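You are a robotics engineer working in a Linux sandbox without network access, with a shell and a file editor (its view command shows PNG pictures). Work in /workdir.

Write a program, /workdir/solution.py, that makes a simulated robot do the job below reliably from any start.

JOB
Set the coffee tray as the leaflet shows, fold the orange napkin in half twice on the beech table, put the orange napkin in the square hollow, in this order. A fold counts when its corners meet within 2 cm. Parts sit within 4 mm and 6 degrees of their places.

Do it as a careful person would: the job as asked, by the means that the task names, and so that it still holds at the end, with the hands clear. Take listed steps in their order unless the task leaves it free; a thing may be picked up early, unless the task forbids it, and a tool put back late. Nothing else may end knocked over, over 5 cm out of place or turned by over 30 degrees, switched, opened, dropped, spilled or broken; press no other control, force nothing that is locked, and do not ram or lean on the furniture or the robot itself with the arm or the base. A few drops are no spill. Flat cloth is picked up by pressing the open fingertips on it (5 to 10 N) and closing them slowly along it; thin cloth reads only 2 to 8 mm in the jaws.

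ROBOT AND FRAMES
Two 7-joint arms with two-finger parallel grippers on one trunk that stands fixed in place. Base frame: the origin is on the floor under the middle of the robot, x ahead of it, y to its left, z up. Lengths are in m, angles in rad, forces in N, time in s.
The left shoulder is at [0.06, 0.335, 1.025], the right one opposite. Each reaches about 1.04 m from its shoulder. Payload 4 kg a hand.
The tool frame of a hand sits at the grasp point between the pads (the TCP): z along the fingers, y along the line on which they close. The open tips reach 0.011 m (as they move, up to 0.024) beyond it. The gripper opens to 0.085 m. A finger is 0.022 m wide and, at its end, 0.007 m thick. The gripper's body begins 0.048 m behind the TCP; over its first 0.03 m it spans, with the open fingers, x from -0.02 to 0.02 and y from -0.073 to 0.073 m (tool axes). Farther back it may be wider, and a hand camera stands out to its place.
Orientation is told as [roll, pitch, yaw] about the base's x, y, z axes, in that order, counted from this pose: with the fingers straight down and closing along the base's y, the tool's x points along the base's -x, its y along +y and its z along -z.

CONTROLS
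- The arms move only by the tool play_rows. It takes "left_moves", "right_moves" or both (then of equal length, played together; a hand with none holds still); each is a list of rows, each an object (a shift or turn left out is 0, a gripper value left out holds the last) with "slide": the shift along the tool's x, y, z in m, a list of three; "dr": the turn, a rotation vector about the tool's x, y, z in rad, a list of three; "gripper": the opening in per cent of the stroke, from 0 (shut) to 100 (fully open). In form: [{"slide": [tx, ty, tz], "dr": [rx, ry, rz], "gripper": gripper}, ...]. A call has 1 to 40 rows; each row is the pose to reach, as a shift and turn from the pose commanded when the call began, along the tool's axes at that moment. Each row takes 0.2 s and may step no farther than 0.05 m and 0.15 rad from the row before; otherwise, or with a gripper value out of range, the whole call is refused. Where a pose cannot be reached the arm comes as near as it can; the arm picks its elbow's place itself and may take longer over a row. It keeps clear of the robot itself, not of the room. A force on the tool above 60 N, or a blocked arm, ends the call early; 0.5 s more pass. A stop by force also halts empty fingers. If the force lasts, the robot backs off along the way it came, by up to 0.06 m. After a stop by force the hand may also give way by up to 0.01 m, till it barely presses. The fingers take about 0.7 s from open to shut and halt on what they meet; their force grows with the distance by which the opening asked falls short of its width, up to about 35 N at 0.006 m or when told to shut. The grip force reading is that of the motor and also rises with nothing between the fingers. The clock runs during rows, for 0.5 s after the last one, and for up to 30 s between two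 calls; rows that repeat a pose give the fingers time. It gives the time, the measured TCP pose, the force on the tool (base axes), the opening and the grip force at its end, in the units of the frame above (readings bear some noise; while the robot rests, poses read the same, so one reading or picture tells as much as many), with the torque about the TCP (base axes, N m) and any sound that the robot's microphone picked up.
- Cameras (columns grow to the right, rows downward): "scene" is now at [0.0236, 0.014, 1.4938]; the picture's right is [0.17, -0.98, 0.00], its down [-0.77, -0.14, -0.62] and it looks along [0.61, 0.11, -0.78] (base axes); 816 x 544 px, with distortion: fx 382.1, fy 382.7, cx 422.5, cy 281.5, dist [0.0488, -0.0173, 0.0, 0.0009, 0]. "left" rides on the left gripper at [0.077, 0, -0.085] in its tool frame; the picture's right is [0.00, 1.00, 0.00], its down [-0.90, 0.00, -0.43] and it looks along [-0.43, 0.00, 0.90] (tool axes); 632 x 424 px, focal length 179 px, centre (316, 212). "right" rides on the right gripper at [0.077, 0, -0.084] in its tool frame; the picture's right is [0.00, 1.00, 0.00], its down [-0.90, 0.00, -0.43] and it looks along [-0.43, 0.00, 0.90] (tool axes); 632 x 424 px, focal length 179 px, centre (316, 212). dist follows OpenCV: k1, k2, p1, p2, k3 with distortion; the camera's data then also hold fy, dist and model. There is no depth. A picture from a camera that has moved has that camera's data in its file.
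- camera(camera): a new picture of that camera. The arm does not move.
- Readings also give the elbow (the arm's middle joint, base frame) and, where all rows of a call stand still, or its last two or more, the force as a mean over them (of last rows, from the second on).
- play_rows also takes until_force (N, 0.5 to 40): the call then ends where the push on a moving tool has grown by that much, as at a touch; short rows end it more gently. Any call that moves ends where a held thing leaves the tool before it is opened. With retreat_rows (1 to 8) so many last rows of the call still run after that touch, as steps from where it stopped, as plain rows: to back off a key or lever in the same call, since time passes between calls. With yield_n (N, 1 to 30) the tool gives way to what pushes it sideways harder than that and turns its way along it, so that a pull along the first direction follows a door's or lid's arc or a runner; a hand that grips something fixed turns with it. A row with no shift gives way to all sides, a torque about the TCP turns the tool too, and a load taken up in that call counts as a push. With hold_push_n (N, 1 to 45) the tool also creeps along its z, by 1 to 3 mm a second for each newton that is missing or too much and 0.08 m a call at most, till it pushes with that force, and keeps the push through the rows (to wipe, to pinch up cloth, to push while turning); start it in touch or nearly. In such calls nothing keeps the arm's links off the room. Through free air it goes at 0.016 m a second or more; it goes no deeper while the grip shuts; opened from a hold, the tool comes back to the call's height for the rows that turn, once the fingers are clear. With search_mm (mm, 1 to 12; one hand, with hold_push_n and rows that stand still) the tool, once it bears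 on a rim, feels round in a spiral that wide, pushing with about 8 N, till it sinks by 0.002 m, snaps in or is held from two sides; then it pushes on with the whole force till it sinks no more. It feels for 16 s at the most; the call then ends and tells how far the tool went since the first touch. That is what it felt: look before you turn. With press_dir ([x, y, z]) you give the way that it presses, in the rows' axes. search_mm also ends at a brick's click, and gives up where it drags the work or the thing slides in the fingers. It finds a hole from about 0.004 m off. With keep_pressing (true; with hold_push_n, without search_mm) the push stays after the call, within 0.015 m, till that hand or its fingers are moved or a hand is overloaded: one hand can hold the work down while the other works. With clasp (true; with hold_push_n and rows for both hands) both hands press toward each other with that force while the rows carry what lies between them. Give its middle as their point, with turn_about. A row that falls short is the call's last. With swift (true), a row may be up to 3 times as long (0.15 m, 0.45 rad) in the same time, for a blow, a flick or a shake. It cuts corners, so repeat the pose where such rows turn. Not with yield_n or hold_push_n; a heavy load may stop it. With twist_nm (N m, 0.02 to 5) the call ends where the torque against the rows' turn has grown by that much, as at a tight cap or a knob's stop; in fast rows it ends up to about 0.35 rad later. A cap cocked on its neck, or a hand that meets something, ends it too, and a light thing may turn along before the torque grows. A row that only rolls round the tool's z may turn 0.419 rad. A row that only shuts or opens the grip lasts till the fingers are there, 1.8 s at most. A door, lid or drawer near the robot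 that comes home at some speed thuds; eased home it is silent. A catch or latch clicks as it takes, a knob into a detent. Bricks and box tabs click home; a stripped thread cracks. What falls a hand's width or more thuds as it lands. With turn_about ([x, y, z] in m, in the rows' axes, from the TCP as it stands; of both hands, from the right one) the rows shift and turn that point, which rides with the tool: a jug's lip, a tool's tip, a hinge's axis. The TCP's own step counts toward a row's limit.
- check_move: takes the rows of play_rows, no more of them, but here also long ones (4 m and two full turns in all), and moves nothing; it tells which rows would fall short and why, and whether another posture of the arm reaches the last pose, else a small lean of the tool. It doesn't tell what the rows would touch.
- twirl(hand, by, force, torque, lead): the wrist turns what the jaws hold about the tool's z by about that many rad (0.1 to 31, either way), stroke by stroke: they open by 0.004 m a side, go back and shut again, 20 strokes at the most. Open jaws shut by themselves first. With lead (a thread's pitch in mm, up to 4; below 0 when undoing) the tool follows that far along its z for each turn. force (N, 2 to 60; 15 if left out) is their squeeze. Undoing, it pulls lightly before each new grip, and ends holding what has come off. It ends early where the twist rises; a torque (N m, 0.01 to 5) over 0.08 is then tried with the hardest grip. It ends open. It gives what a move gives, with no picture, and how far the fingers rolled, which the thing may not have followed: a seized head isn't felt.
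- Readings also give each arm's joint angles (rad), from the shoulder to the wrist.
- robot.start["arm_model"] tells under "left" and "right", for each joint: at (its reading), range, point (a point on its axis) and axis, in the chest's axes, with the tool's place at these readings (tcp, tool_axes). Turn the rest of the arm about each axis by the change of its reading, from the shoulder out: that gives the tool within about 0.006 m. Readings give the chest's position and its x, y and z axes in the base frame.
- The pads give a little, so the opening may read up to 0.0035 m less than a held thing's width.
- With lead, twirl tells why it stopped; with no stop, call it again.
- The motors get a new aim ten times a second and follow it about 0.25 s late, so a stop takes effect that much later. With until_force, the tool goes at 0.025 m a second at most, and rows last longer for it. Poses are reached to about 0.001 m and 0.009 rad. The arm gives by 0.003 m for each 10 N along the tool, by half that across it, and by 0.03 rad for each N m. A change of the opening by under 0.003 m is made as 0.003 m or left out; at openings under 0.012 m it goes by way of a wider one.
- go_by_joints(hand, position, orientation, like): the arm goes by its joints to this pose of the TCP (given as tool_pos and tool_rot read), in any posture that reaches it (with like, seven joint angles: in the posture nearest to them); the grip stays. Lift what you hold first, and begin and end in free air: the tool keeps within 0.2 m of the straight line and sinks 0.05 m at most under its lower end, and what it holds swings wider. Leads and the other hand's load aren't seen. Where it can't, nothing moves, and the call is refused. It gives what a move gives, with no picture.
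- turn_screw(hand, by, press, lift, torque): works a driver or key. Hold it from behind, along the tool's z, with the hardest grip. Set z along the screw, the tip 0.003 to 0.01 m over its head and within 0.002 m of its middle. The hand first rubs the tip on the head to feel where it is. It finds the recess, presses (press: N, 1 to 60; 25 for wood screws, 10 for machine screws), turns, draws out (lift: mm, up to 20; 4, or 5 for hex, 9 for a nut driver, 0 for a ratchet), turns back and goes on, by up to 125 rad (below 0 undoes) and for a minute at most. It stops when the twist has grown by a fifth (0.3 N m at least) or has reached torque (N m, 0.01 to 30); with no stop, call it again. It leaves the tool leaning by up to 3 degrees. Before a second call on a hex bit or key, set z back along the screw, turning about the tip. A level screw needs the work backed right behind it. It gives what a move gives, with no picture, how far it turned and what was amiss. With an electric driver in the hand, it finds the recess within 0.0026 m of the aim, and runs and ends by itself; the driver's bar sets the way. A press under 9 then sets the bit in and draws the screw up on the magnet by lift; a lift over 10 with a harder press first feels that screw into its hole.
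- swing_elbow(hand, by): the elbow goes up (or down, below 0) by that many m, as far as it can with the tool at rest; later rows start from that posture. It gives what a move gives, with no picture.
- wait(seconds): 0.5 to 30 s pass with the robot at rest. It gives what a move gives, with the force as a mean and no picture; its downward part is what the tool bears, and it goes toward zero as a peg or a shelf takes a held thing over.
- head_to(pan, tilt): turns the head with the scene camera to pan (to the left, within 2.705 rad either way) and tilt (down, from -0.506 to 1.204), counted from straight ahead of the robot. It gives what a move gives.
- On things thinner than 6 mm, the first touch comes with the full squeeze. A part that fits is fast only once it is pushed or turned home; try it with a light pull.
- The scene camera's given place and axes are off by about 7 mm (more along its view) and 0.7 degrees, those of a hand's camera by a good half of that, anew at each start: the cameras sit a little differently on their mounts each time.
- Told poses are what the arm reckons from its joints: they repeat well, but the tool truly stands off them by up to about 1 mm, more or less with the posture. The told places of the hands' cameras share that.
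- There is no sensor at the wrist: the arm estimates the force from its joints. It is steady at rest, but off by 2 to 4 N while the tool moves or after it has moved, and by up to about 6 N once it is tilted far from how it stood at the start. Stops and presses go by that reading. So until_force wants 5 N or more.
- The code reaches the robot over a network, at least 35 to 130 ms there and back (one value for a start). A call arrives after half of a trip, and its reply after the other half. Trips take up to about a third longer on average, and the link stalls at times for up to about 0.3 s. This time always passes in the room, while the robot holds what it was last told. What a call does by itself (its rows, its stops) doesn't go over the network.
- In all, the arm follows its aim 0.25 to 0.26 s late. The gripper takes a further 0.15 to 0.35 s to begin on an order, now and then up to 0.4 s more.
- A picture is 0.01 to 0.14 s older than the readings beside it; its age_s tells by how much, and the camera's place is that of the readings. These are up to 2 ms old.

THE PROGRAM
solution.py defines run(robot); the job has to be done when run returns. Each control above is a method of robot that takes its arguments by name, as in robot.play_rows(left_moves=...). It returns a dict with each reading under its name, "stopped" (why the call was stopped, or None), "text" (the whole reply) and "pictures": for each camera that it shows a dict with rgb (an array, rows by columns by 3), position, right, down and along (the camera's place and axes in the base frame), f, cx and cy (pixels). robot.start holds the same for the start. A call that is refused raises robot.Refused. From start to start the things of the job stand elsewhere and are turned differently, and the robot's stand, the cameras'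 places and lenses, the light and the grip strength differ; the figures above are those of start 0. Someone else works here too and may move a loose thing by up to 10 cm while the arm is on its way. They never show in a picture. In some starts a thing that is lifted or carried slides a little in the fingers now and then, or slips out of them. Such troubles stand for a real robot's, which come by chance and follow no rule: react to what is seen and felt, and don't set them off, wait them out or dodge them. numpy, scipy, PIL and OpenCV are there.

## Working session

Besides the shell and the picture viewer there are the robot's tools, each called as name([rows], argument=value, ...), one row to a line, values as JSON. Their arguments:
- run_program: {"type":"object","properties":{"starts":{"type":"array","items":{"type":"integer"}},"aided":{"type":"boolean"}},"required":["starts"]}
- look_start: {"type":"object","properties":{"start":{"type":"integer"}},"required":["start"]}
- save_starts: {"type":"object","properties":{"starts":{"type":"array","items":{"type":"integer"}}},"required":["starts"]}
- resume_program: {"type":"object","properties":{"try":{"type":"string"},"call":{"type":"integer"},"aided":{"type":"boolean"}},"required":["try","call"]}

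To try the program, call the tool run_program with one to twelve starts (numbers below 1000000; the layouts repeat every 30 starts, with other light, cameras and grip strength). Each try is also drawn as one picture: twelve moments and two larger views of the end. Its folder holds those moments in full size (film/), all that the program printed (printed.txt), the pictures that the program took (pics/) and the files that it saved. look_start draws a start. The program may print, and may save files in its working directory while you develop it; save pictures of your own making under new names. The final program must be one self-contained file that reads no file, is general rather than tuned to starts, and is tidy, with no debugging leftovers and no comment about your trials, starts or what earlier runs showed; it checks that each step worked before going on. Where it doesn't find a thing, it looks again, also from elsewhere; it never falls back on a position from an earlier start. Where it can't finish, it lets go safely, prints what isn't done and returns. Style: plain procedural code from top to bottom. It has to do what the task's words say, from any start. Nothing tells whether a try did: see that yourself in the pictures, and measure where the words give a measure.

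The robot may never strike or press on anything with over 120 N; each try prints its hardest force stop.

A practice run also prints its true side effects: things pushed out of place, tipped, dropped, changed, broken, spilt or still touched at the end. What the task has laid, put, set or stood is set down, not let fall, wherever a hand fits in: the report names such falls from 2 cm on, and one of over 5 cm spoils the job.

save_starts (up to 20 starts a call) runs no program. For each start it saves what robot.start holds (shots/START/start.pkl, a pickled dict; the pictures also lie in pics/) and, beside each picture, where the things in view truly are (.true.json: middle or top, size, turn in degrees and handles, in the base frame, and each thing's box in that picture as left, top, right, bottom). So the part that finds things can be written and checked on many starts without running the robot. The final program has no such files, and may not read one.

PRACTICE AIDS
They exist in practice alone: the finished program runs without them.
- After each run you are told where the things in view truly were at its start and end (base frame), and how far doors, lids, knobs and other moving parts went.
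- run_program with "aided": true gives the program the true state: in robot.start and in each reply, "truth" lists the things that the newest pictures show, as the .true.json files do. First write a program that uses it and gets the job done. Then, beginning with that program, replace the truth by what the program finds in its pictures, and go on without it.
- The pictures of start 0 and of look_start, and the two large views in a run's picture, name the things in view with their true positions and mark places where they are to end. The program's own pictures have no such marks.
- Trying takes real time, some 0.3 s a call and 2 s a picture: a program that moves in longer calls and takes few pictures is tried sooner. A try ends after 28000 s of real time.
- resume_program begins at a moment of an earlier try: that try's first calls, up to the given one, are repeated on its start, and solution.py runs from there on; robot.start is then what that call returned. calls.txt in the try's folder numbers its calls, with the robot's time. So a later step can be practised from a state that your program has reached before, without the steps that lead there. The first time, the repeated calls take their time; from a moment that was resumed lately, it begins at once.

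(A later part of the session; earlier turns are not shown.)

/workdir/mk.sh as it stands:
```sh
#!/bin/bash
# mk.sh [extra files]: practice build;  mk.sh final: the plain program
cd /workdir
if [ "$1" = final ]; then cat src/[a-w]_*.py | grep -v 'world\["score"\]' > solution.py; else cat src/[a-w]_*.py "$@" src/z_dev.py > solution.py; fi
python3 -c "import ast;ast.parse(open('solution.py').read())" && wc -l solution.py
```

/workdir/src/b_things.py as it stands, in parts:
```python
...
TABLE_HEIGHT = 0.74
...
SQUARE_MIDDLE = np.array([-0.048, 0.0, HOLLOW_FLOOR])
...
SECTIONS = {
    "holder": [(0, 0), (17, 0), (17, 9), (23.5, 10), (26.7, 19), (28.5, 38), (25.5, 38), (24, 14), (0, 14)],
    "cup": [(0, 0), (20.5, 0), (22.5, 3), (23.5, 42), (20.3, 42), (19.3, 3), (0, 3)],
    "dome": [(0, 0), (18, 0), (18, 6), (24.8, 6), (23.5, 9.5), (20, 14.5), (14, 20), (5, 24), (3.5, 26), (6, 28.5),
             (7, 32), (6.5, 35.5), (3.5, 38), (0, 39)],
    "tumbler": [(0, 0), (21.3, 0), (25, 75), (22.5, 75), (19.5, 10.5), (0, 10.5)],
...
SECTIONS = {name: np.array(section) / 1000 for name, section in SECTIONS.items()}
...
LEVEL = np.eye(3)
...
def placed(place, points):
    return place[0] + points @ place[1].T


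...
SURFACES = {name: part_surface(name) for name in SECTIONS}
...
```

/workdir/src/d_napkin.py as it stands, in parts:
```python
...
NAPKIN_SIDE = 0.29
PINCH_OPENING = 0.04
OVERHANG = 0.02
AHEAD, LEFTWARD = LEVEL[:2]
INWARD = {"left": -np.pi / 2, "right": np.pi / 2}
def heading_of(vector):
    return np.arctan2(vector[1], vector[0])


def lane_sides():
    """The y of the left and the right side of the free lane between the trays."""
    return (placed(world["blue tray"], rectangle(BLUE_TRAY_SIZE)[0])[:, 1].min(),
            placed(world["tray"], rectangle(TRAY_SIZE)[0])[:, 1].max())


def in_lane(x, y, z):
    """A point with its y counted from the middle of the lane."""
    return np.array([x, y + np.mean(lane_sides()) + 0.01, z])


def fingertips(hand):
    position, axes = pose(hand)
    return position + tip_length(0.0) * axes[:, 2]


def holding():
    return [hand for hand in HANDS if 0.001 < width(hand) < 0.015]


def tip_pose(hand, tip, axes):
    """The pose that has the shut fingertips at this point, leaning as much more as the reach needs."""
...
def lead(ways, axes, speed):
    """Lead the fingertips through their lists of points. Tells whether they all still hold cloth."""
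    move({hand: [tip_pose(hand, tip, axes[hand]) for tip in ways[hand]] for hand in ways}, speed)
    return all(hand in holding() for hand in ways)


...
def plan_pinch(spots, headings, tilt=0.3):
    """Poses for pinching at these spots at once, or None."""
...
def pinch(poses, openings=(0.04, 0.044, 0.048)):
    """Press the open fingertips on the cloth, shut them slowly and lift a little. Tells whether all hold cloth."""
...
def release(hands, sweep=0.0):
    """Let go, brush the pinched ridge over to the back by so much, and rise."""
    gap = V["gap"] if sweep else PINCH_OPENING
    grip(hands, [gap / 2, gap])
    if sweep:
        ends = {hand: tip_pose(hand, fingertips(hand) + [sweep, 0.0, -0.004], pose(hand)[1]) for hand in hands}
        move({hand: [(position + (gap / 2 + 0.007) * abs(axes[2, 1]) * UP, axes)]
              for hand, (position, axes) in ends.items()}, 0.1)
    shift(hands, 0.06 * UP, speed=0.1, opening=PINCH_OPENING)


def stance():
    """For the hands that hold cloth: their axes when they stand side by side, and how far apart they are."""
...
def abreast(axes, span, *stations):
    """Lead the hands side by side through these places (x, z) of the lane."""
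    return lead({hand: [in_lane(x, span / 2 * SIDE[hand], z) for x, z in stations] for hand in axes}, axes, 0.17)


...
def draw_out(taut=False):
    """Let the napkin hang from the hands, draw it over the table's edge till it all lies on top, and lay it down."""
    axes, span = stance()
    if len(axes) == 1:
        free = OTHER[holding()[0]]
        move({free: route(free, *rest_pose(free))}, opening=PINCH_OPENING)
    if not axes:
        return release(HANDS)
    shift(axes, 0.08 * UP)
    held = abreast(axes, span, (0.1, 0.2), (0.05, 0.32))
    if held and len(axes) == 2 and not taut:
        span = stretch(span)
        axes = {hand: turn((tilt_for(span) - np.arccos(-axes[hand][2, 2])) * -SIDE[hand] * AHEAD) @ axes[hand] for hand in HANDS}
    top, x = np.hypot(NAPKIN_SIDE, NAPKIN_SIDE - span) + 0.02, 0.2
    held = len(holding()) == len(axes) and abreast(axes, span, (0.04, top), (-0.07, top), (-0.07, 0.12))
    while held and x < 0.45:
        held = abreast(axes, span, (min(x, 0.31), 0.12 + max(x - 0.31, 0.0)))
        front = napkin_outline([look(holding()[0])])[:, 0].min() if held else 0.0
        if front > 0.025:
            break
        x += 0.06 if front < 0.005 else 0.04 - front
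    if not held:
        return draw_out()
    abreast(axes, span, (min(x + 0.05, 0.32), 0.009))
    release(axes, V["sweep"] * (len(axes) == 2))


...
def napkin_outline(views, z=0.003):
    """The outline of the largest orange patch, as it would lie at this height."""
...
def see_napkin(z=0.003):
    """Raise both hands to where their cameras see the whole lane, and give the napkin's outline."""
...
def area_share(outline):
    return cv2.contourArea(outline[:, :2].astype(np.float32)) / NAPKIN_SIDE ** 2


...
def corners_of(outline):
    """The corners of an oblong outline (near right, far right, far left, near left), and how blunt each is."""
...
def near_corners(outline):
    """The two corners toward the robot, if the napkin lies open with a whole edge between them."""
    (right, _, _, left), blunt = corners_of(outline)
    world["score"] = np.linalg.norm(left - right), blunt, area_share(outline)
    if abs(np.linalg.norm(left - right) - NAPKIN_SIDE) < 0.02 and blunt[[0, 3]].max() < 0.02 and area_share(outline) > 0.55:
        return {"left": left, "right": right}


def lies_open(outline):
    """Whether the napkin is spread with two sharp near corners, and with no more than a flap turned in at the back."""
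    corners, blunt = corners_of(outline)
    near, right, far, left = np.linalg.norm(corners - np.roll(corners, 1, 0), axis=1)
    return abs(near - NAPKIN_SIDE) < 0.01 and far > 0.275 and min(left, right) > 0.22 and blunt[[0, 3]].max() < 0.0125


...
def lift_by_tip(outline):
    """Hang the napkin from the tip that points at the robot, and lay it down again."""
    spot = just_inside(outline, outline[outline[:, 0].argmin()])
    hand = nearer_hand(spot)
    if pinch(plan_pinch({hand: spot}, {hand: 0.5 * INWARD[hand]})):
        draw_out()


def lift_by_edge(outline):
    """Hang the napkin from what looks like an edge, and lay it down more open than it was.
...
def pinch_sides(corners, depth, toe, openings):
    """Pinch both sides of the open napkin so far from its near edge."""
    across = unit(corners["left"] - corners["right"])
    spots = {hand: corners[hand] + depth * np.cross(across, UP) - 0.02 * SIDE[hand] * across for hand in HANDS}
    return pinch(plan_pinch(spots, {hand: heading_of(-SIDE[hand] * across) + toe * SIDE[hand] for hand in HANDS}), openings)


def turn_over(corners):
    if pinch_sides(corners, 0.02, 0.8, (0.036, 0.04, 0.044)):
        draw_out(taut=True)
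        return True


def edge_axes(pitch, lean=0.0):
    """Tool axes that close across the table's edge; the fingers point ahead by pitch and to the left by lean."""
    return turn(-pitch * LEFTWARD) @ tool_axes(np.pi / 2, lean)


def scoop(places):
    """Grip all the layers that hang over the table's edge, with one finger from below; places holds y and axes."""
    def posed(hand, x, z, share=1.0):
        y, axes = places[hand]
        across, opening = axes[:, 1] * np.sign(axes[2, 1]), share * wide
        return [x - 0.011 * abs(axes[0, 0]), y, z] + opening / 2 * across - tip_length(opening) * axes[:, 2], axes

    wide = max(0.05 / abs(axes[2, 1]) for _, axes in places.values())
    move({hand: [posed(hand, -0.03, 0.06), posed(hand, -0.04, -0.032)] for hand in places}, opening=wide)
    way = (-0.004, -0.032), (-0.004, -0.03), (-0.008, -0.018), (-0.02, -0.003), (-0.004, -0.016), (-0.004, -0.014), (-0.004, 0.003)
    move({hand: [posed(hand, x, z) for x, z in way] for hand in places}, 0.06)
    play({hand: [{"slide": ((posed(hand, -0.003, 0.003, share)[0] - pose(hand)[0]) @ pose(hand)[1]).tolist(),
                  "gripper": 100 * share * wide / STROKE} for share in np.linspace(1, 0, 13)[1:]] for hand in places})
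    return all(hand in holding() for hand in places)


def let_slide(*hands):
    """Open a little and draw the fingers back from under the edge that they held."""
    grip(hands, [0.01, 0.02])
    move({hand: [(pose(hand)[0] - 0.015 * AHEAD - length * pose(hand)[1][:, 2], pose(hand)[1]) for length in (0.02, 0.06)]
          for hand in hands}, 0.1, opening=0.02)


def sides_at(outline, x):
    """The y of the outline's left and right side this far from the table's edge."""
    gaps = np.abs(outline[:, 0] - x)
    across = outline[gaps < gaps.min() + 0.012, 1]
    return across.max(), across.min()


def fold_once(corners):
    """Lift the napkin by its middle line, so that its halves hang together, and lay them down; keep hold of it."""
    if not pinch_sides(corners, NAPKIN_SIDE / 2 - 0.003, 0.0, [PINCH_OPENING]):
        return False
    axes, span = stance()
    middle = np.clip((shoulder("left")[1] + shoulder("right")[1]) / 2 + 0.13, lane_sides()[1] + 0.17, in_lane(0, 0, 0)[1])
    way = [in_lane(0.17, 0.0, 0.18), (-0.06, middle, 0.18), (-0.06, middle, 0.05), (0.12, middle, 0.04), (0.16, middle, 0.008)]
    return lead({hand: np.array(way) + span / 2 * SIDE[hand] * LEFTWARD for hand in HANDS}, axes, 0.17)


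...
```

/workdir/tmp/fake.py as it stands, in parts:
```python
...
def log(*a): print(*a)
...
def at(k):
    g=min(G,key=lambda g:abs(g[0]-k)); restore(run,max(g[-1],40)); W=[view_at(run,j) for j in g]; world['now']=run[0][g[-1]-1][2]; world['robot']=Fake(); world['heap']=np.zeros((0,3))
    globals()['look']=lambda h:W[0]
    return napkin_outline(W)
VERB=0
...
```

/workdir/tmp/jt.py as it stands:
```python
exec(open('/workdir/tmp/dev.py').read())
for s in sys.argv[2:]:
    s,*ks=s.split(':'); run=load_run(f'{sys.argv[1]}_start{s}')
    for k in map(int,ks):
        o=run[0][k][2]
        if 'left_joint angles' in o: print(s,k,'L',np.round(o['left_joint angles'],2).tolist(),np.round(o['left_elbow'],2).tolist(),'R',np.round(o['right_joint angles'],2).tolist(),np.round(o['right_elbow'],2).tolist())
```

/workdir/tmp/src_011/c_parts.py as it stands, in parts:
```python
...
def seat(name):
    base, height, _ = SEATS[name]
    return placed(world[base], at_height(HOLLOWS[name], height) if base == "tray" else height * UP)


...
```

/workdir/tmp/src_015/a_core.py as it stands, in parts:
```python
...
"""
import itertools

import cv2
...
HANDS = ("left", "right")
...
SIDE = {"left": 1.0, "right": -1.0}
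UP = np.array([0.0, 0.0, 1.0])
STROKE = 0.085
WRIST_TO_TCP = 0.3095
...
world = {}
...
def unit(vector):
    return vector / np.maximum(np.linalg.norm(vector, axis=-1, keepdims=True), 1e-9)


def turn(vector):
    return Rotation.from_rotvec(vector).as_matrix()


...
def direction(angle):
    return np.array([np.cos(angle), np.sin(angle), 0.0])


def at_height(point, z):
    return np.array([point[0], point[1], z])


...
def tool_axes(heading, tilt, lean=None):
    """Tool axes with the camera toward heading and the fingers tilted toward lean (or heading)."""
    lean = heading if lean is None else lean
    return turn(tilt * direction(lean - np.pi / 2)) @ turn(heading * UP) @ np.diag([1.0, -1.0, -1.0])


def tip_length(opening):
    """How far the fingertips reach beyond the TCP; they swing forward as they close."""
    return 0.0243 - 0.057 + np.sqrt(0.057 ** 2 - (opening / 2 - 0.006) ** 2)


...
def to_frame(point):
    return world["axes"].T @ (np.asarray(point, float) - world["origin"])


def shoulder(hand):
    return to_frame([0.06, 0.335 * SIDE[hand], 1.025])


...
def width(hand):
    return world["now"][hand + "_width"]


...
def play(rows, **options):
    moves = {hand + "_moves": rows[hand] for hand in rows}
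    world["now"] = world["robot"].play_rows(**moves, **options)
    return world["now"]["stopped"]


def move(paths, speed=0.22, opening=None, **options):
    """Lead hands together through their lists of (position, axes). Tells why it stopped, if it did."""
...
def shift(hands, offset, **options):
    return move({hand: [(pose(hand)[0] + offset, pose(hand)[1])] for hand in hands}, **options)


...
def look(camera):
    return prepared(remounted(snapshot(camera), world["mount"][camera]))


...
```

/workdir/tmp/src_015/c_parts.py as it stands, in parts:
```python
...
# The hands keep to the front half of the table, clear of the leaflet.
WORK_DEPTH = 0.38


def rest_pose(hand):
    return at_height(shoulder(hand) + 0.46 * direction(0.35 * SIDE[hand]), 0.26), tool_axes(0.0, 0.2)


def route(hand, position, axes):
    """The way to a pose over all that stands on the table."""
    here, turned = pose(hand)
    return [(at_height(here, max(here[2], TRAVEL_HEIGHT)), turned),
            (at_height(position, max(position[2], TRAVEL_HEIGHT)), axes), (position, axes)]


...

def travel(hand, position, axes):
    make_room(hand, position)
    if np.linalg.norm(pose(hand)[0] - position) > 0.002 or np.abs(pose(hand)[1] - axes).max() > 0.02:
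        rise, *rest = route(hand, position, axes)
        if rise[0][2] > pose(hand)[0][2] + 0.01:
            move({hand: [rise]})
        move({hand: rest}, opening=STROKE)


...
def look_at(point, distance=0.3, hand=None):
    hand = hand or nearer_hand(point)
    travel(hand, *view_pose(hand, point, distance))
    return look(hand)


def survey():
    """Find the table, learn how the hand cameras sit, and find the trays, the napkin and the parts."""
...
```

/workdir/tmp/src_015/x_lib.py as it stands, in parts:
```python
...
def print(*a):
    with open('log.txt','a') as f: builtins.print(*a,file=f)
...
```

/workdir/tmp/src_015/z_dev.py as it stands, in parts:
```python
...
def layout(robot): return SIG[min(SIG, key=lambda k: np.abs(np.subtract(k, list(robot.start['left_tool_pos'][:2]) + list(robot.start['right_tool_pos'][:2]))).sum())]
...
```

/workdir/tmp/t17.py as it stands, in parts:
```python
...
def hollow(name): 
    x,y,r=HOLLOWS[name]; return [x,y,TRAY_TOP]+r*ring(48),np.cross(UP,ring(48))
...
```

View /workdir/tmp/a.jpg

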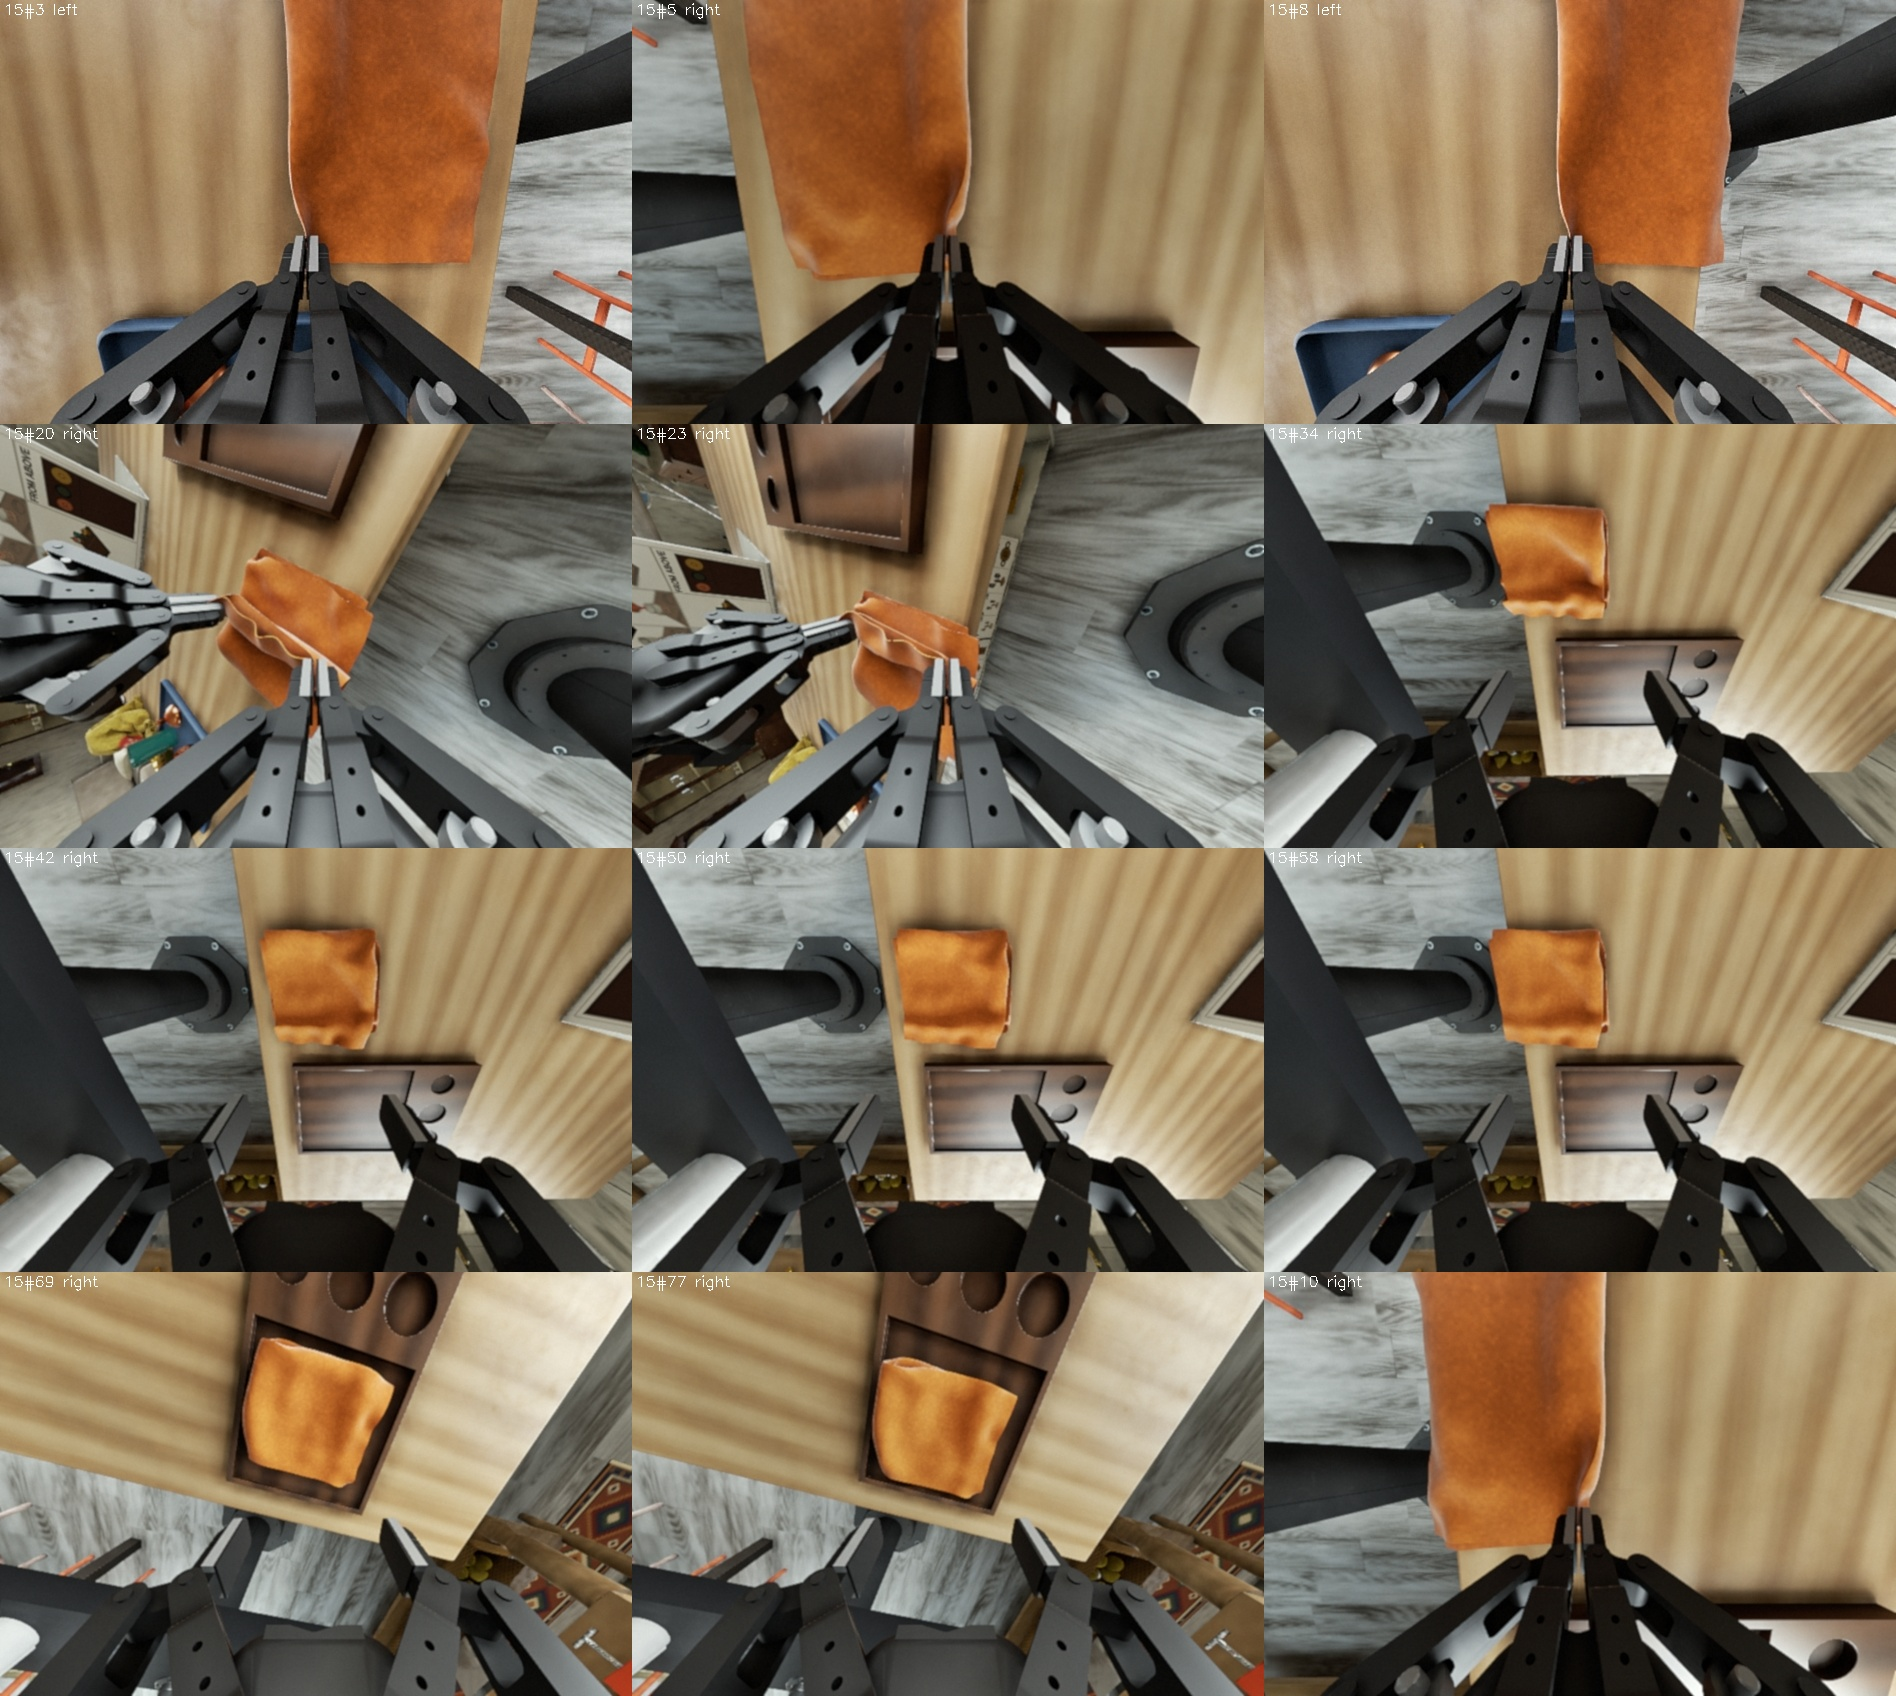

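```bash
cd /workdir && python3 - <<'E'
s=open('src/d_napkin.py').read()
def rep(a,b):
    global s
    assert s.count(a)==1,(s.count(a),a)
    s=s.replace(a,b)
rep('OVERHANG = 0.02\n','')
rep('0.001 < width(hand) < 0.015]','0.001 < width(hand) < 0.018]')
rep('''    """Let go, brush the pinched ridge over to the back by so much, and rise."""''','''    """Let go, brush the pinched ridge over by so much, and rise."""''')
rep('[sweep, 0.0, -0.004]','[sweep + gap / 2, 0.0, -0.003]')
rep('(min(x + 0.05, 0.32), 0.009)','(min(x + 0.05, 0.32), V["low"])')
rep('''posed(hand, -0.04, -0.032)]''','''posed(hand, -0.04, -0.034)]''')
rep('''way = (-0.004, -0.032), (-0.004, -0.03), (-0.008, -0.018)''','''way = (-0.004, -0.034), (-0.004, -0.032), (-0.008, -0.018)''')
rep('wide = max(0.05 /','wide = max(0.053 /')
i=s.index('def fold_once(')
s=s[:i]+'''def measures(outline):
    """The depth and the width of an oblong outline, and how much of that oblong it fills."""
    corners = corners_of(outline)[0]
    near, right, far, left = np.linalg.norm(corners - np.roll(corners, 1, 0), axis=1)
    return np.array([left, right, near, far, area_share(outline) / max(area_share(corners), 0.01)])


def fold_once(corners):
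    """Lift the napkin by its middle line, so that its halves hang together, and lay them down; keep hold of it."""
    return (pinch_sides(corners, NAPKIN_SIDE / 2 - 0.002, 0.0, [PINCH_OPENING])
            and abreast(*stance(), (0.17, 0.18), (-0.06, 0.18), (-0.06, 0.05), (0.12, 0.04), (0.16, 0.008)))


def lay_over_edge(outline):
    """Lay the held fold down anew, so that the open side sticks out over the table's edge, most at its left end."""
    right, _, _, left = corners_of(outline)[0]
    ways = {}
    for hand, back in zip(HANDS, (left[0] + 0.021, right[0] + 0.009)):
        x, y, _ = fingertips(hand) - back * AHEAD
        ways[hand] = np.array([(0.08, y, 0.15), (-0.05, y, 0.15), (-0.05, y, 0.05), (x - 0.04, y, 0.035), (x, y, 0.008)])
    return lead(ways, stance()[0], 0.17)


def fold_again():
    """Take both left corners at the table's edge, and lay that end on the right end, watching where that lies."""
    outline = napkin_outline([look(hand) for hand in HANDS])
    release(["right"], 0.02)
    move({"right": [(in_lane(-0.03, -0.06, 0.12), edge_axes(0.9))]})
    (near_left, near_right), (far_left, far_right) = sides_at(outline, 0.012), sides_at(outline, 0.09)
    if not scoop({"right": (near_left - 0.014, edge_axes(0.9))}):
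        return False
    starts = {hand: fingertips(hand) for hand in HANDS}
    end = np.array([-0.009, near_right, far_right])
    for shares in (np.linspace(0, 0.875, 8)[1:], [0.95], [1.0]):
        if len(shares) == 1:
            outline = napkin_outline([look("right")])
            near_right, far_right = sides_at(outline, 0.015)[1], sides_at(outline, 0.09)[1]
            front = outline[outline[:, 1] < near_right + 0.017, 0].min()
            end += np.clip([front, near_right, far_right] - end, [-0.008, -0.02, -0.02], [0.012, 0.005, 0.005])
        world["score"] = log("ends", end, near_left, far_left)
        spans = {"left": [end[0] + 0.021, end[2] - far_left], "right": [end[0] + 0.021, end[1] - near_left]}
        paths = {hand: [] for hand in HANDS}
        for share in shares:
            axes = {"left": tool_axes(np.pi * (share - 0.5), 0.3, -np.pi / 2 - 0.9 * share),
                    "right": tool_axes(np.pi * (0.5 - share), 0.9 - 0.3 * share, 0.0)}
            for hand in HANDS:
                step = at_height(share * np.array(spans[hand]), np.interp(share, [0, 0.5, 1], [0, 0.118, 0.007]))
                paths[hand].append(tip_pose(hand, starts[hand] + step, axes[hand]))
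        move(paths, 0.15)
    held = len(holding()) == 2
    let_slide("right")
    release(["left"], 0.025)
    return held


def see_folded(point):
    """The outline of the folded napkin that lies about this point."""
    world["view"] = look_at(point, 0.24, "right")
    return napkin_outline([world["view"]], point[2] + 0.006) + point[2] * UP


def press_on(way, by=np.zeros(3), angle=0.0):
    """Stroke along these points with the open fingertips, press on the last, and slide and turn the cloth by so much."""
    axes = tool_axes(-angle / 2, 0.0)
    way = [(point + (tip_length(STROKE) + 0.008) * UP, axes) for point in way]
    move({"right": [(way[0][0] + 0.04 * UP, axes)]}, opening=STROKE)
    move({"right": way}, 0.08)
    shares = np.r_[np.zeros(3), np.linspace(0, 1, int(np.linalg.norm(by) / 0.008 + abs(angle) / 0.05) + 2)]
    play({"right": [{"slide": (share * by @ axes).tolist(), "dr": [0.0, 0.0, -share * angle]} for share in shares]},
         hold_push_n=5)
    shift(["right"], 0.04 * UP, speed=0.1)


def stroke_corners(outline):
    """Stroke the near side of the folded napkin flat, out to its corners."""
    corner = at_height(corners_of(outline)[0][0], outline[0, 2]) + (STROKE / 2 + 0.014) * LEFTWARD
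    press_on([corner + 0.045 * AHEAD, corner + 0.006 * AHEAD])


def slide_folded(outline, depth, goal, heading):
    """Press on the folded napkin this far from its near side, and slide it till the middle of that side is at the goal."""
    right, _, _, left = corners_of(outline)[0]
    middle, ahead = at_height((left + right) / 2, goal[2]), np.cross(unit(left - right), UP)
    angle = heading - heading_of(ahead)
    press_on([middle + depth * ahead], goal - middle + depth * (direction(heading) - ahead), angle)
    return placed((goal, turn(angle * UP)), outline - middle)


def put_napkin(outline):
    """Slide the near side over the table's edge, take all layers at both its ends, and lay the napkin in the hollow."""
    between = (shoulder("left")[1] + shoulder("right")[1]) / 2
    middle = max(between, lane_sides()[1] + 0.095)
    left, right = sides_at(slide_folded(outline, 0.05, np.array([-V["bite"], middle, 0.0]), -0.03), 0.0)
    lean = min((middle - between) / WRIST_TO_TCP, 0.25)
    leans = {hand: lean - 0.3 * SIDE[hand] for hand in HANDS}
    left += 0.012 * leans["left"] - 0.014
    right = min(right + 0.015 + 0.012 * leans["right"], left - 0.106)
    if not scoop({hand: (y, edge_axes(0.75, leans[hand])) for hand, y in zip(HANDS, (left, right))}):
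        return False
    half = (fingertips("left")[1] - fingertips("right")[1]) / 2
    way = np.array([(0.0, 0.0, 0.16), (0.085, 0.0, 0.145), (0.085, 0.0, 0.13), (0.06, 0.0, 0.105), (-0.042, 0.0, 0.013)])
    axes = {hand: world["tray"][1] @ edge_axes(0.55, leans[hand]) for hand in HANDS}
    lead({hand: fingertips(hand) + [[0.07, 0.0, 0.1], [0.11, 0.0, 0.16]] for hand in HANDS}, axes, 0.12)
    world["score"] = look("right")
    held = lead({hand: placed(world["tray"], SQUARE_MIDDLE + way + (half * SIDE[hand] + 0.002) * LEFTWARD)
                 for hand in HANDS}, axes, 0.12)
    let_slide(*HANDS)
    move({hand: [tip_pose(hand, fingertips(hand) + [0.06, 0.07 * SIDE[hand], 0.12], edge_axes(0.0, leans[hand]))]
          for hand in HANDS})
    return held


def spread_napkin():
    """Work the napkin till it lies spread in the lane, and give its near corners."""
    last = None
    for _ in range(24):
        outline = see_napkin()
        corners = near_corners(outline)
        world["score"] = late() and 1 / 0
        if corners and lies_open(outline) and (last == "turned" or area_share(outline) > 0.96):
            return corners
        if corners:
            last = "turned" if turn_over(corners) else None
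        elif area_share(outline) < 0.25 and last != "tip":
            last = "tip"
            lift_by_tip(outline)
        else:
            last = None
            lift_by_edge(outline)


def fold_napkin(corners):
    """Fold the spread napkin twice and smooth it on the table. Gives its outline if it came out square."""
    if not fold_once(corners):
        return None
    outline = napkin_outline([look(hand) for hand in HANDS])
    world["score"] = result("fold1", measures(outline))
    if not (lay_over_edge(outline) and fold_again()):
        return None
    middle = in_lane(0.07, -0.08, 0.0)
    outline = see_folded(middle)
    world["score"] = result("fold2", measures(outline))
    stroke_corners(slide_folded(outline, 0.11, middle - 0.05 * AHEAD, 0.0))
    outline = see_folded(middle)
    world["score"] = result("table", measures(outline))
    return outline


def settle_napkin():
    """Smooth the napkin in the hollow and slide it to the middle. Tells whether it lies folded within the rim."""
    middle, ahead = placed(world["tray"], SQUARE_MIDDLE), world["tray"][1][:, 0]
    outline = see_folded(middle)
    world["score"] = result("put", measures(outline))
    stroke_corners(outline)
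    outline = see_folded(middle)
    world["score"] = result("stroked", measures(outline))
    slide_folded(outline, 0.06, middle - measures(outline)[:2].mean() / 2 * ahead, heading_of(ahead))
    outline = see_folded(middle)
    world["score"] = result("end", measures(outline))
    return outline
'''
open('src/d_napkin.py','w').write(s)
s=open('src/c_parts.py').read()
rep('''WORK_DEPTH = 0.38
''','''WORK_DEPTH = 0.38
REST_JOINTS = [-0.35, 0.45, 0.0, 1.5, 0.0, 1.0, 0.3]
''')
rep('''def travel(hand''','''def rest_both():
    """Bring both hands to their rest, and unwind an arm that gets there in a twisted posture."""
    move({hand: route(hand, *rest_pose(hand)) for hand in HANDS}, opening=STROKE)
    for hand in HANDS:
        if np.abs(np.subtract(world["now"][hand + "_joint angles"], REST_JOINTS)).max() > 1.2:
            position, axes = rest_pose(hand)
            angles = Rotation.from_matrix(world["axes"] @ axes @ np.diag([-1.0, 1.0, -1.0])).as_euler("xyz")
            with contextlib.suppress(world["robot"].Refused):
                world["now"] = world["robot"].go_by_joints(
                    hand=hand, position=(world["origin"] + world["axes"] @ position).tolist(),
                    orientation=angles.tolist(), like=REST_JOINTS)


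def travel(hand''')
open('src/c_parts.py','w').write(s)
s=open('src/a_core.py').read()
rep('import itertools\n','import contextlib\nimport itertools\n')
open('src/a_core.py','w').write(s)
E
cat > src/x7.py <<'E'


TRACE = 'lift_by_tip lift_by_edge pinch stretch draw_out near_corners scoop turn_over fold_once fold_again put_napkin rest_both'.split()
V = {}
def true_corners(): return np.array([to_frame(c) for c in TRUTH['orange napkin']['own_corners']]) * 1000
def result(tag, *extra):
    c = true_corners()[world.get('order', [0, 1, 2, 3])]
    log('RESULT', tag, c[0].round().astype(int).tolist(), *[(a - b).round().astype(int).tolist() for a, b in ((c[1], c[0]), (c[2], c[3]), (c[3], c[0]))], 'max %d' % max(np.linalg.norm(a - b) for a in c for b in c), 'top %d' % (1000 * TRUTH['orange napkin']['top_z'] - 740), *[(1000 * e).round().astype(int).tolist() for e in extra])
def late(): return time.time() - T0 > 2400
def run(robot):
    world.clear()
    world.update(robot=robot, now=robot.start, axes=LEVEL, origin=TABLE_HEIGHT * UP, set={}, heap=np.zeros((0, 3)))
    survey(); k = int(os.getcwd().split('start')[-1]) if 'start' in os.getcwd() else layout(robot)
    k = STARTS.index(k) if k in STARTS else k
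    keep = {n: world[n] for n in SECTIONS if n in world}; pts = []
    for n in SECTIONS: world[n] = seat(n), LEVEL; pts.append(placed(world[n], SURFACES[n]))
    world.update(keep); world['heap'] = np.vstack(pts)
    V.update(variant(k)); log('RESULT', V)
    for rep in range(6):
        rest_both(); log(world['now']['left_joint angles'], world['now']['right_joint angles'])
        world.pop('order', None)
        corners = spread_napkin()
        if not corners: return
        c = true_corners(); near = np.argsort(c[:, 0]); tr, tl = sorted(near[:2], key=lambda i: c[i, 1]); br, bl = sorted(near[2:], key=lambda i: c[i, 1])
        world['order'] = [bl, tl, tr, br]
        log('RESULT spread', c[world['order']].round().astype(int).tolist(), [(1000 * corners[h][:2]).round().tolist() for h in HANDS])
        outline = fold_napkin(corners)
        if outline is not None and put_napkin(outline): outline = settle_napkin()
        else: log('RESULT failed'); draw_out(); continue
        if time.time() - T0 > 1900: return
        c = corners_of(outline)[0]
        if not pinch(plan_pinch({'right': c[0] * 0.8 + c[2] * 0.2}, {'right': 0.8}), (0.025, 0.03)): return
        draw_out()
STARTS = [0, 1, 5, 6, 8, 10, 11, 13, 14, 19, 22, 26]
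def variant(k): return dict(skew=[1, 0][k % 2], gap=[0.02, 0.036][k // 2 % 2], sweep=[0.035, 0.05, 0.05][k // 4], low=[0.008, 0.008, 0.005][k // 4], bite=0.029)
E
cat > tmp/fk.py <<'E'
V=dict(gap=0.02, sweep=0.05, skew=0, low=0.008, bite=0.029); VERB=1
def result(*a): print(a)
o=at(100); print(fold_once(near_corners(o))); o=at(109); print(measures(o)); print(lay_over_edge(o)); print(fold_again()); o=at(126); o=see_folded(in_lane(0.07,-0.08,0.)); print(measures(o))
stroke_corners(slide_folded(o,0.11,in_lane(0.02,-0.08,0.),0.)); print(put_napkin(o)); at(137); settle_napkin()
o=at(100); turn_over(near_corners(o))
E
python3 tmp/fake.py 025_start11 "exec(open('tmp/fk.py').read())" | cut -c1-130; python3 tmp/jt.py 026 15:30:66 ; python3 tmp/jt.py 025 0:34:35:36:37:38 11:34:35:36:37
```

```text
    l [199 138  76] h-1.7 z[-0.03 -0.29]  r [ 169 -117   76] h1.5 z[0.03 0.29] 
    l [199 138   6] h-1.7 z[-0.03 -0.29]  r [ 169 -117    6] h1.5 z[0.03 0.29] 
    l [199 138   6] h-1.7 z[-0.03 -0.29]  r [ 169 -117    6] h1.5 z[0.03 0.29] 
    l [199 138  24] h-1.7 z[-0.03 -0.29]  r [ 169 -117   24] h1.5 z[0.03 0.29] 
    l [160 130  11] h-1.6 z[ 0.  -0.3]  r [ 160 -126   11] h1.6 z[0.  0.3] 
True
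[0.119  0.12   0.2987 0.2886 1.1039]
    l [106  94  11] h-1.6 z[ 0.  -0.3]  r [ 117 -159   11] h1.6 z[0.  0.3] 
True
    r [ 117 -159   11] h1.6 z[0.  0.3] 
    r [ 147 -159   12] h1.6 z[0.  0.3] 
    r [ 147 -159   72] h1.6 z[0.  0.3] 
    r [-11 -58 105] h1.6 z[ 0.78 -0.  ] 
    r [-14 102 -12] h1.6 z[ 0.78 -0.  ] 
    r [ 22 102  25] h1.6 z[ 0.78 -0.  ] 
    r [ -3 102   3] h1.6 z[ 0.78 -0.  ] 
ends [-0.009  -0.0575 -0.0575] 0.1164999999999734 0.1164999999999734
    l [117 -59  49] h1.2 z[-0.21 -0.21]  r [  8 -50  40] h-1.2 z[ 0.6 -0. ] 
ends [ 0.003  -0.0575 -0.0575] 0.1164999999999734 0.1164999999999734
    l [127 -70  34] h1.4 z[-0.22 -0.2 ]  r [ 18 -61  25] h-0.5 z[0.58 0.  ] 
    l [129 -72  32] h1.4 z[-0.22 -0.19]  r [ 20 -63  22] h-1.4 z[ 0.58 -0.  ] 
ends [ 0.015  -0.0575 -0.0575] 0.1164999999999734 0.1164999999999734
    l [140 -79  22] h0.6 z[-0.23 -0.19]  r [ 31 -70  12] h-0.7 z[ 0.57 -0.  ] 
    l [142 -80  20] h1.6 z[-0.23 -0.18]  r [ 33 -72  10] h-1.6 z[ 0.56 -0.  ] 
    r [ 33 -72  10] h-1.6 z[ 0.56 -0.  ] 
    r [ 10 -72  25] h-1.0 z[ 0.56 -0.  ] 
    r [-16 -72  60] h-1.6 z[ 0.56 -0.  ] 
    l [142 -80  20] h1.6 z[-0.23 -0.18] 
    l [174 -80  23] h0.9 z[-0.23 -0.18] 
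    l [177 -80  23] h1.6 z[-0.23 -0.18] 
    l [177 -80  77] h0.9 z[-0.23 -0.18] 
    l [177 -80  83] h1.6 z[-0.23 -0.18] 
True
    l [ 19 309 236] h0.0 z[0.2 0. ] 
    r [  30 -114  124] h0.7 z[0.07 0.07] 
[0.1531 0.1383 0.1479 0.1547 0.9416]
    r [ 88 -96  35] h0.1 z[0. 0.] 
    r [ 88 -96  -5] h0.1 z[0. 0.] 
    r [130 -78  -5] h-0.1 z[0. 0.] 
    r [130 -78  35] h-0.1 z[0. 0.] 
    r [ 65 -95  35] h0.0 z[0. 0.] 
    r [ 26 -95  -5] h0.0 z[0. 0.] 
    r [ 26 -95  -5] h0.0 z[0. 0.] 
    r [ 26 -95  35] h0.0 z[0. 0.] 
    r [  28 -103   35] h0.1 z[0. 0.] 
    r [  28 -103   -5] h0.1 z[0. 0.] 
    r [  21 -109   -5] h-0.1 z[0. 0.] 
    r [  21 -109   35] h-0.1 z[0. 0.] 
    l [ -5 -52 -15] h1.5 z[ 0.68 -0.05] FAR r [ -10 -159  -14] h2.0 z[0.58 0.52] 
    l [ 31 -52  22] h1.5 z[ 0.68 -0.05] FAR r [  26 -159   23] h2.0 z[0.58 0.52] 
    l [ -3 -51   3] h1.5 z[ 0.68 -0.05] FAR r [  -7 -164    3] h2.0 z[0.58 0.52] 
    l [107 -51 164] h1.5 z[ 0.52 -0.06]  r [ 103 -164  168] h1.9 z[0.45 0.52] 
    l [ 113 -246   22] h1.5 z[ 0.52 -0.06]  r [ 112 -359   26] h1.9 z[0.45 0.52] 
    l [ 113 -246   22] h1.5 z[ 0.52 -0.06]  r [ 112 -359   26] h1.9 z[0.45 0.52] 
    l [  67 -243   73] h1.5 z[ 0.52 -0.06]  r [  70 -390   70] h1.9 z[0.45 0.52] 
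    l [ 127 -173  193] h1.6 z[ 0.   -0.05]  r [ 130 -460  195] h1.6 z[-0.    0.52] 
True
    r [ 104 -323  132] h0.4 z[0.09 0.03] 
('put', array([0.1515, 0.1455, 0.1548, 0.156 , 0.9796]))
    r [ 137 -324   43] h0.0 z[0. 0.] 
    r [  98 -324    3] h0.0 z[0. 0.] 
    r [  98 -324    3] h0.0 z[0. 0.] 
    r [  98 -324   43] h0.0 z[0. 0.] 
    r [  98 -324  121] h0.0 z[0. 0.] 
    r [ 104 -323  132] h0.4 z[0.09 0.03] 
('stroked', array([0.1515, 0.1455, 0.1548, 0.156 , 0.9796]))
    r [ 147 -299   43] h0.0 z[0. 0.] 
    r [ 147 -299    3] h0.0 z[0. 0.] 
    r [ 140 -305    3] h-0.0 z[0. 0.] 
    r [ 140 -305   43] h-0.0 z[0. 0.] 
    r [ 140 -305  121] h-0.0 z[0. 0.] 
    r [ 104 -323  132] h0.4 z[0.09 0.03] 
('end', array([0.1515, 0.1455, 0.1548, 0.156 , 0.9796]))
    l [ 77 152  75] h-1.1 z[ 0.09 -0.18]  r [  47 -102   76] h0.7 z[0.23 0.18] 
    l [ 77 152   5] h-1.1 z[ 0.09 -0.18]  r [  47 -102    6] h0.7 z[0.23 0.18] 
    l [ 77 152   5] h-1.1 z[ 0.09 -0.18]  r [  47 -102    6] h0.7 z[0.23 0.18] 
    l [ 77 152  23] h-1.1 z[ 0.09 -0.18]  r [  47 -102   24] h0.7 z[0.23 0.18] 
    l [ 77 152 103] h-1.1 z[ 0.09 -0.18]  r [  47 -102  104] h0.7 z[0.23 0.18] 
    l [ 50 130 323] h-1.6 z[ 0.  -0.3]  r [  50 -126  323] h1.6 z[-0.   0.3] 
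    l [-70 130 123] h-1.6 z[-0.  -0.3]  r [ -70 -126  123] h1.6 z[-0.   0.3] 
    l [200 130 123] h-1.6 z[ 0.  -0.3]  r [ 200 -126  123] h1.6 z[-0.   0.3] 
    l [250 130  11] h-1.6 z[-0.  -0.3]  r [ 250 -126   12] h1.6 z[0.05 0.32] 
    l [250 130  11] h-1.6 z[-0.  -0.3]  r [ 250 -126   12] h1.6 z[0.05 0.32] 
    l [310 130  13] h-1.6 z[ 0.06 -0.3 ]  r [ 310 -126   16] h1.7 z[0.2 0.4] 
    l [310 130  73] h-1.6 z[ 0.06 -0.3 ] FAR r [ 310 -126   76] h1.7 z[0.2 0.4] 
15 30 L [-0.18, 0.28, 0.32, 1.7, -0.22, 1.0, 0.58] [0.18, 0.36, 1.43] R [1.62, 0.76, 0.82, 2.15, -0.27, 0.09, -2.36] [0.05, -0.04, 1.33]
15 66 L [-1.21, 0.97, -1.76, 1.66, -2.08, -1.51, 2.6] [0.17, 0.66, 1.27] R [-0.7, 0.94, -1.1, 1.24, 0.39, 1.3, 1.34] [0.31, -0.55, 1.28]
0 34 L [-0.51, 0.82, -0.68, 1.13, 0.12, 1.32, 1.56] [0.32, 0.49, 1.31] R [0.03, 0.3, 0.58, 1.72, -0.31, 1.01, 0.67] [0.19, -0.33, 1.43]
0 35 L [-0.04, 0.65, -0.36, 1.8, 0.13, 0.47, 0.46] [0.31, 0.35, 1.36] R [0.03, 0.3, 0.58, 1.72, -0.31, 1.01, 0.67] [0.19, -0.33, 1.43]
0 36 L [0.01, 0.77, -0.3, 1.85, 0.16, 0.29, 0.44] [0.35, 0.33, 1.33] R [0.03, 0.3, 0.58, 1.72, -0.31, 1.01, 0.67] [0.19, -0.33, 1.43]
0 37 L [0.02, 0.78, -0.28, 1.85, 0.16, 0.27, 0.43] [0.35, 0.33, 1.33] R [0.03, 0.3, 0.58, 1.72, -0.31, 1.01, 0.67] [0.19, -0.33, 1.43]
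0 38 L [0.01, 0.75, -0.3, 1.84, 0.16, 0.31, 0.43] [0.35, 0.33, 1.33] R [0.03, 0.3, 0.58, 1.72, -0.31, 1.01, 0.67] [0.19, -0.33, 1.43]
11 34 L [-0.61, 0.87, -0.78, 1.08, 0.22, 1.38, 1.57] [0.32, 0.52, 1.3] R [0.23, 0.35, 0.88, 1.72, -0.44, 1.06, 0.78] [0.21, -0.3, 1.42]
11 35 L [-0.21, 0.6, -0.46, 1.93, 0.17, 0.42, 0.5] [0.29, 0.38, 1.37] R [0.23, 0.35, 0.88, 1.72, -0.44, 1.06, 0.78] [0.21, -0.3, 1.42]
11 36 L [-0.15, 0.74, -0.36, 1.97, 0.22, 0.24, 0.48] [0.34, 0.38, 1.34] R [0.23, 0.35, 0.88, 1.72, -0.44, 1.06, 0.78] [0.21, -0.3, 1.42]
11 37 L [-0.13, 0.75, -0.35, 1.97, 0.22, 0.22, 0.48] [0.34, 0.37, 1.34] R [0.23, 0.35, 0.88, 1.72, -0.44, 1.06, 0.78] [0.21, -0.3, 1.42]
```

```bash
cd /workdir && sed -i 's/slide_folded(outline, 0.06, middle/slide_folded(outline, 0.045, middle/' src/d_napkin.py && sed -i 's/^REST_JOINTS = .*/REST_JOINTS = [-0.35, 0.3, 0.0, 1.7, 0.0, 1.0, 0.4]/' src/c_parts.py && ./mk.sh src/x7.py
```

```text
1779 solution.py
```

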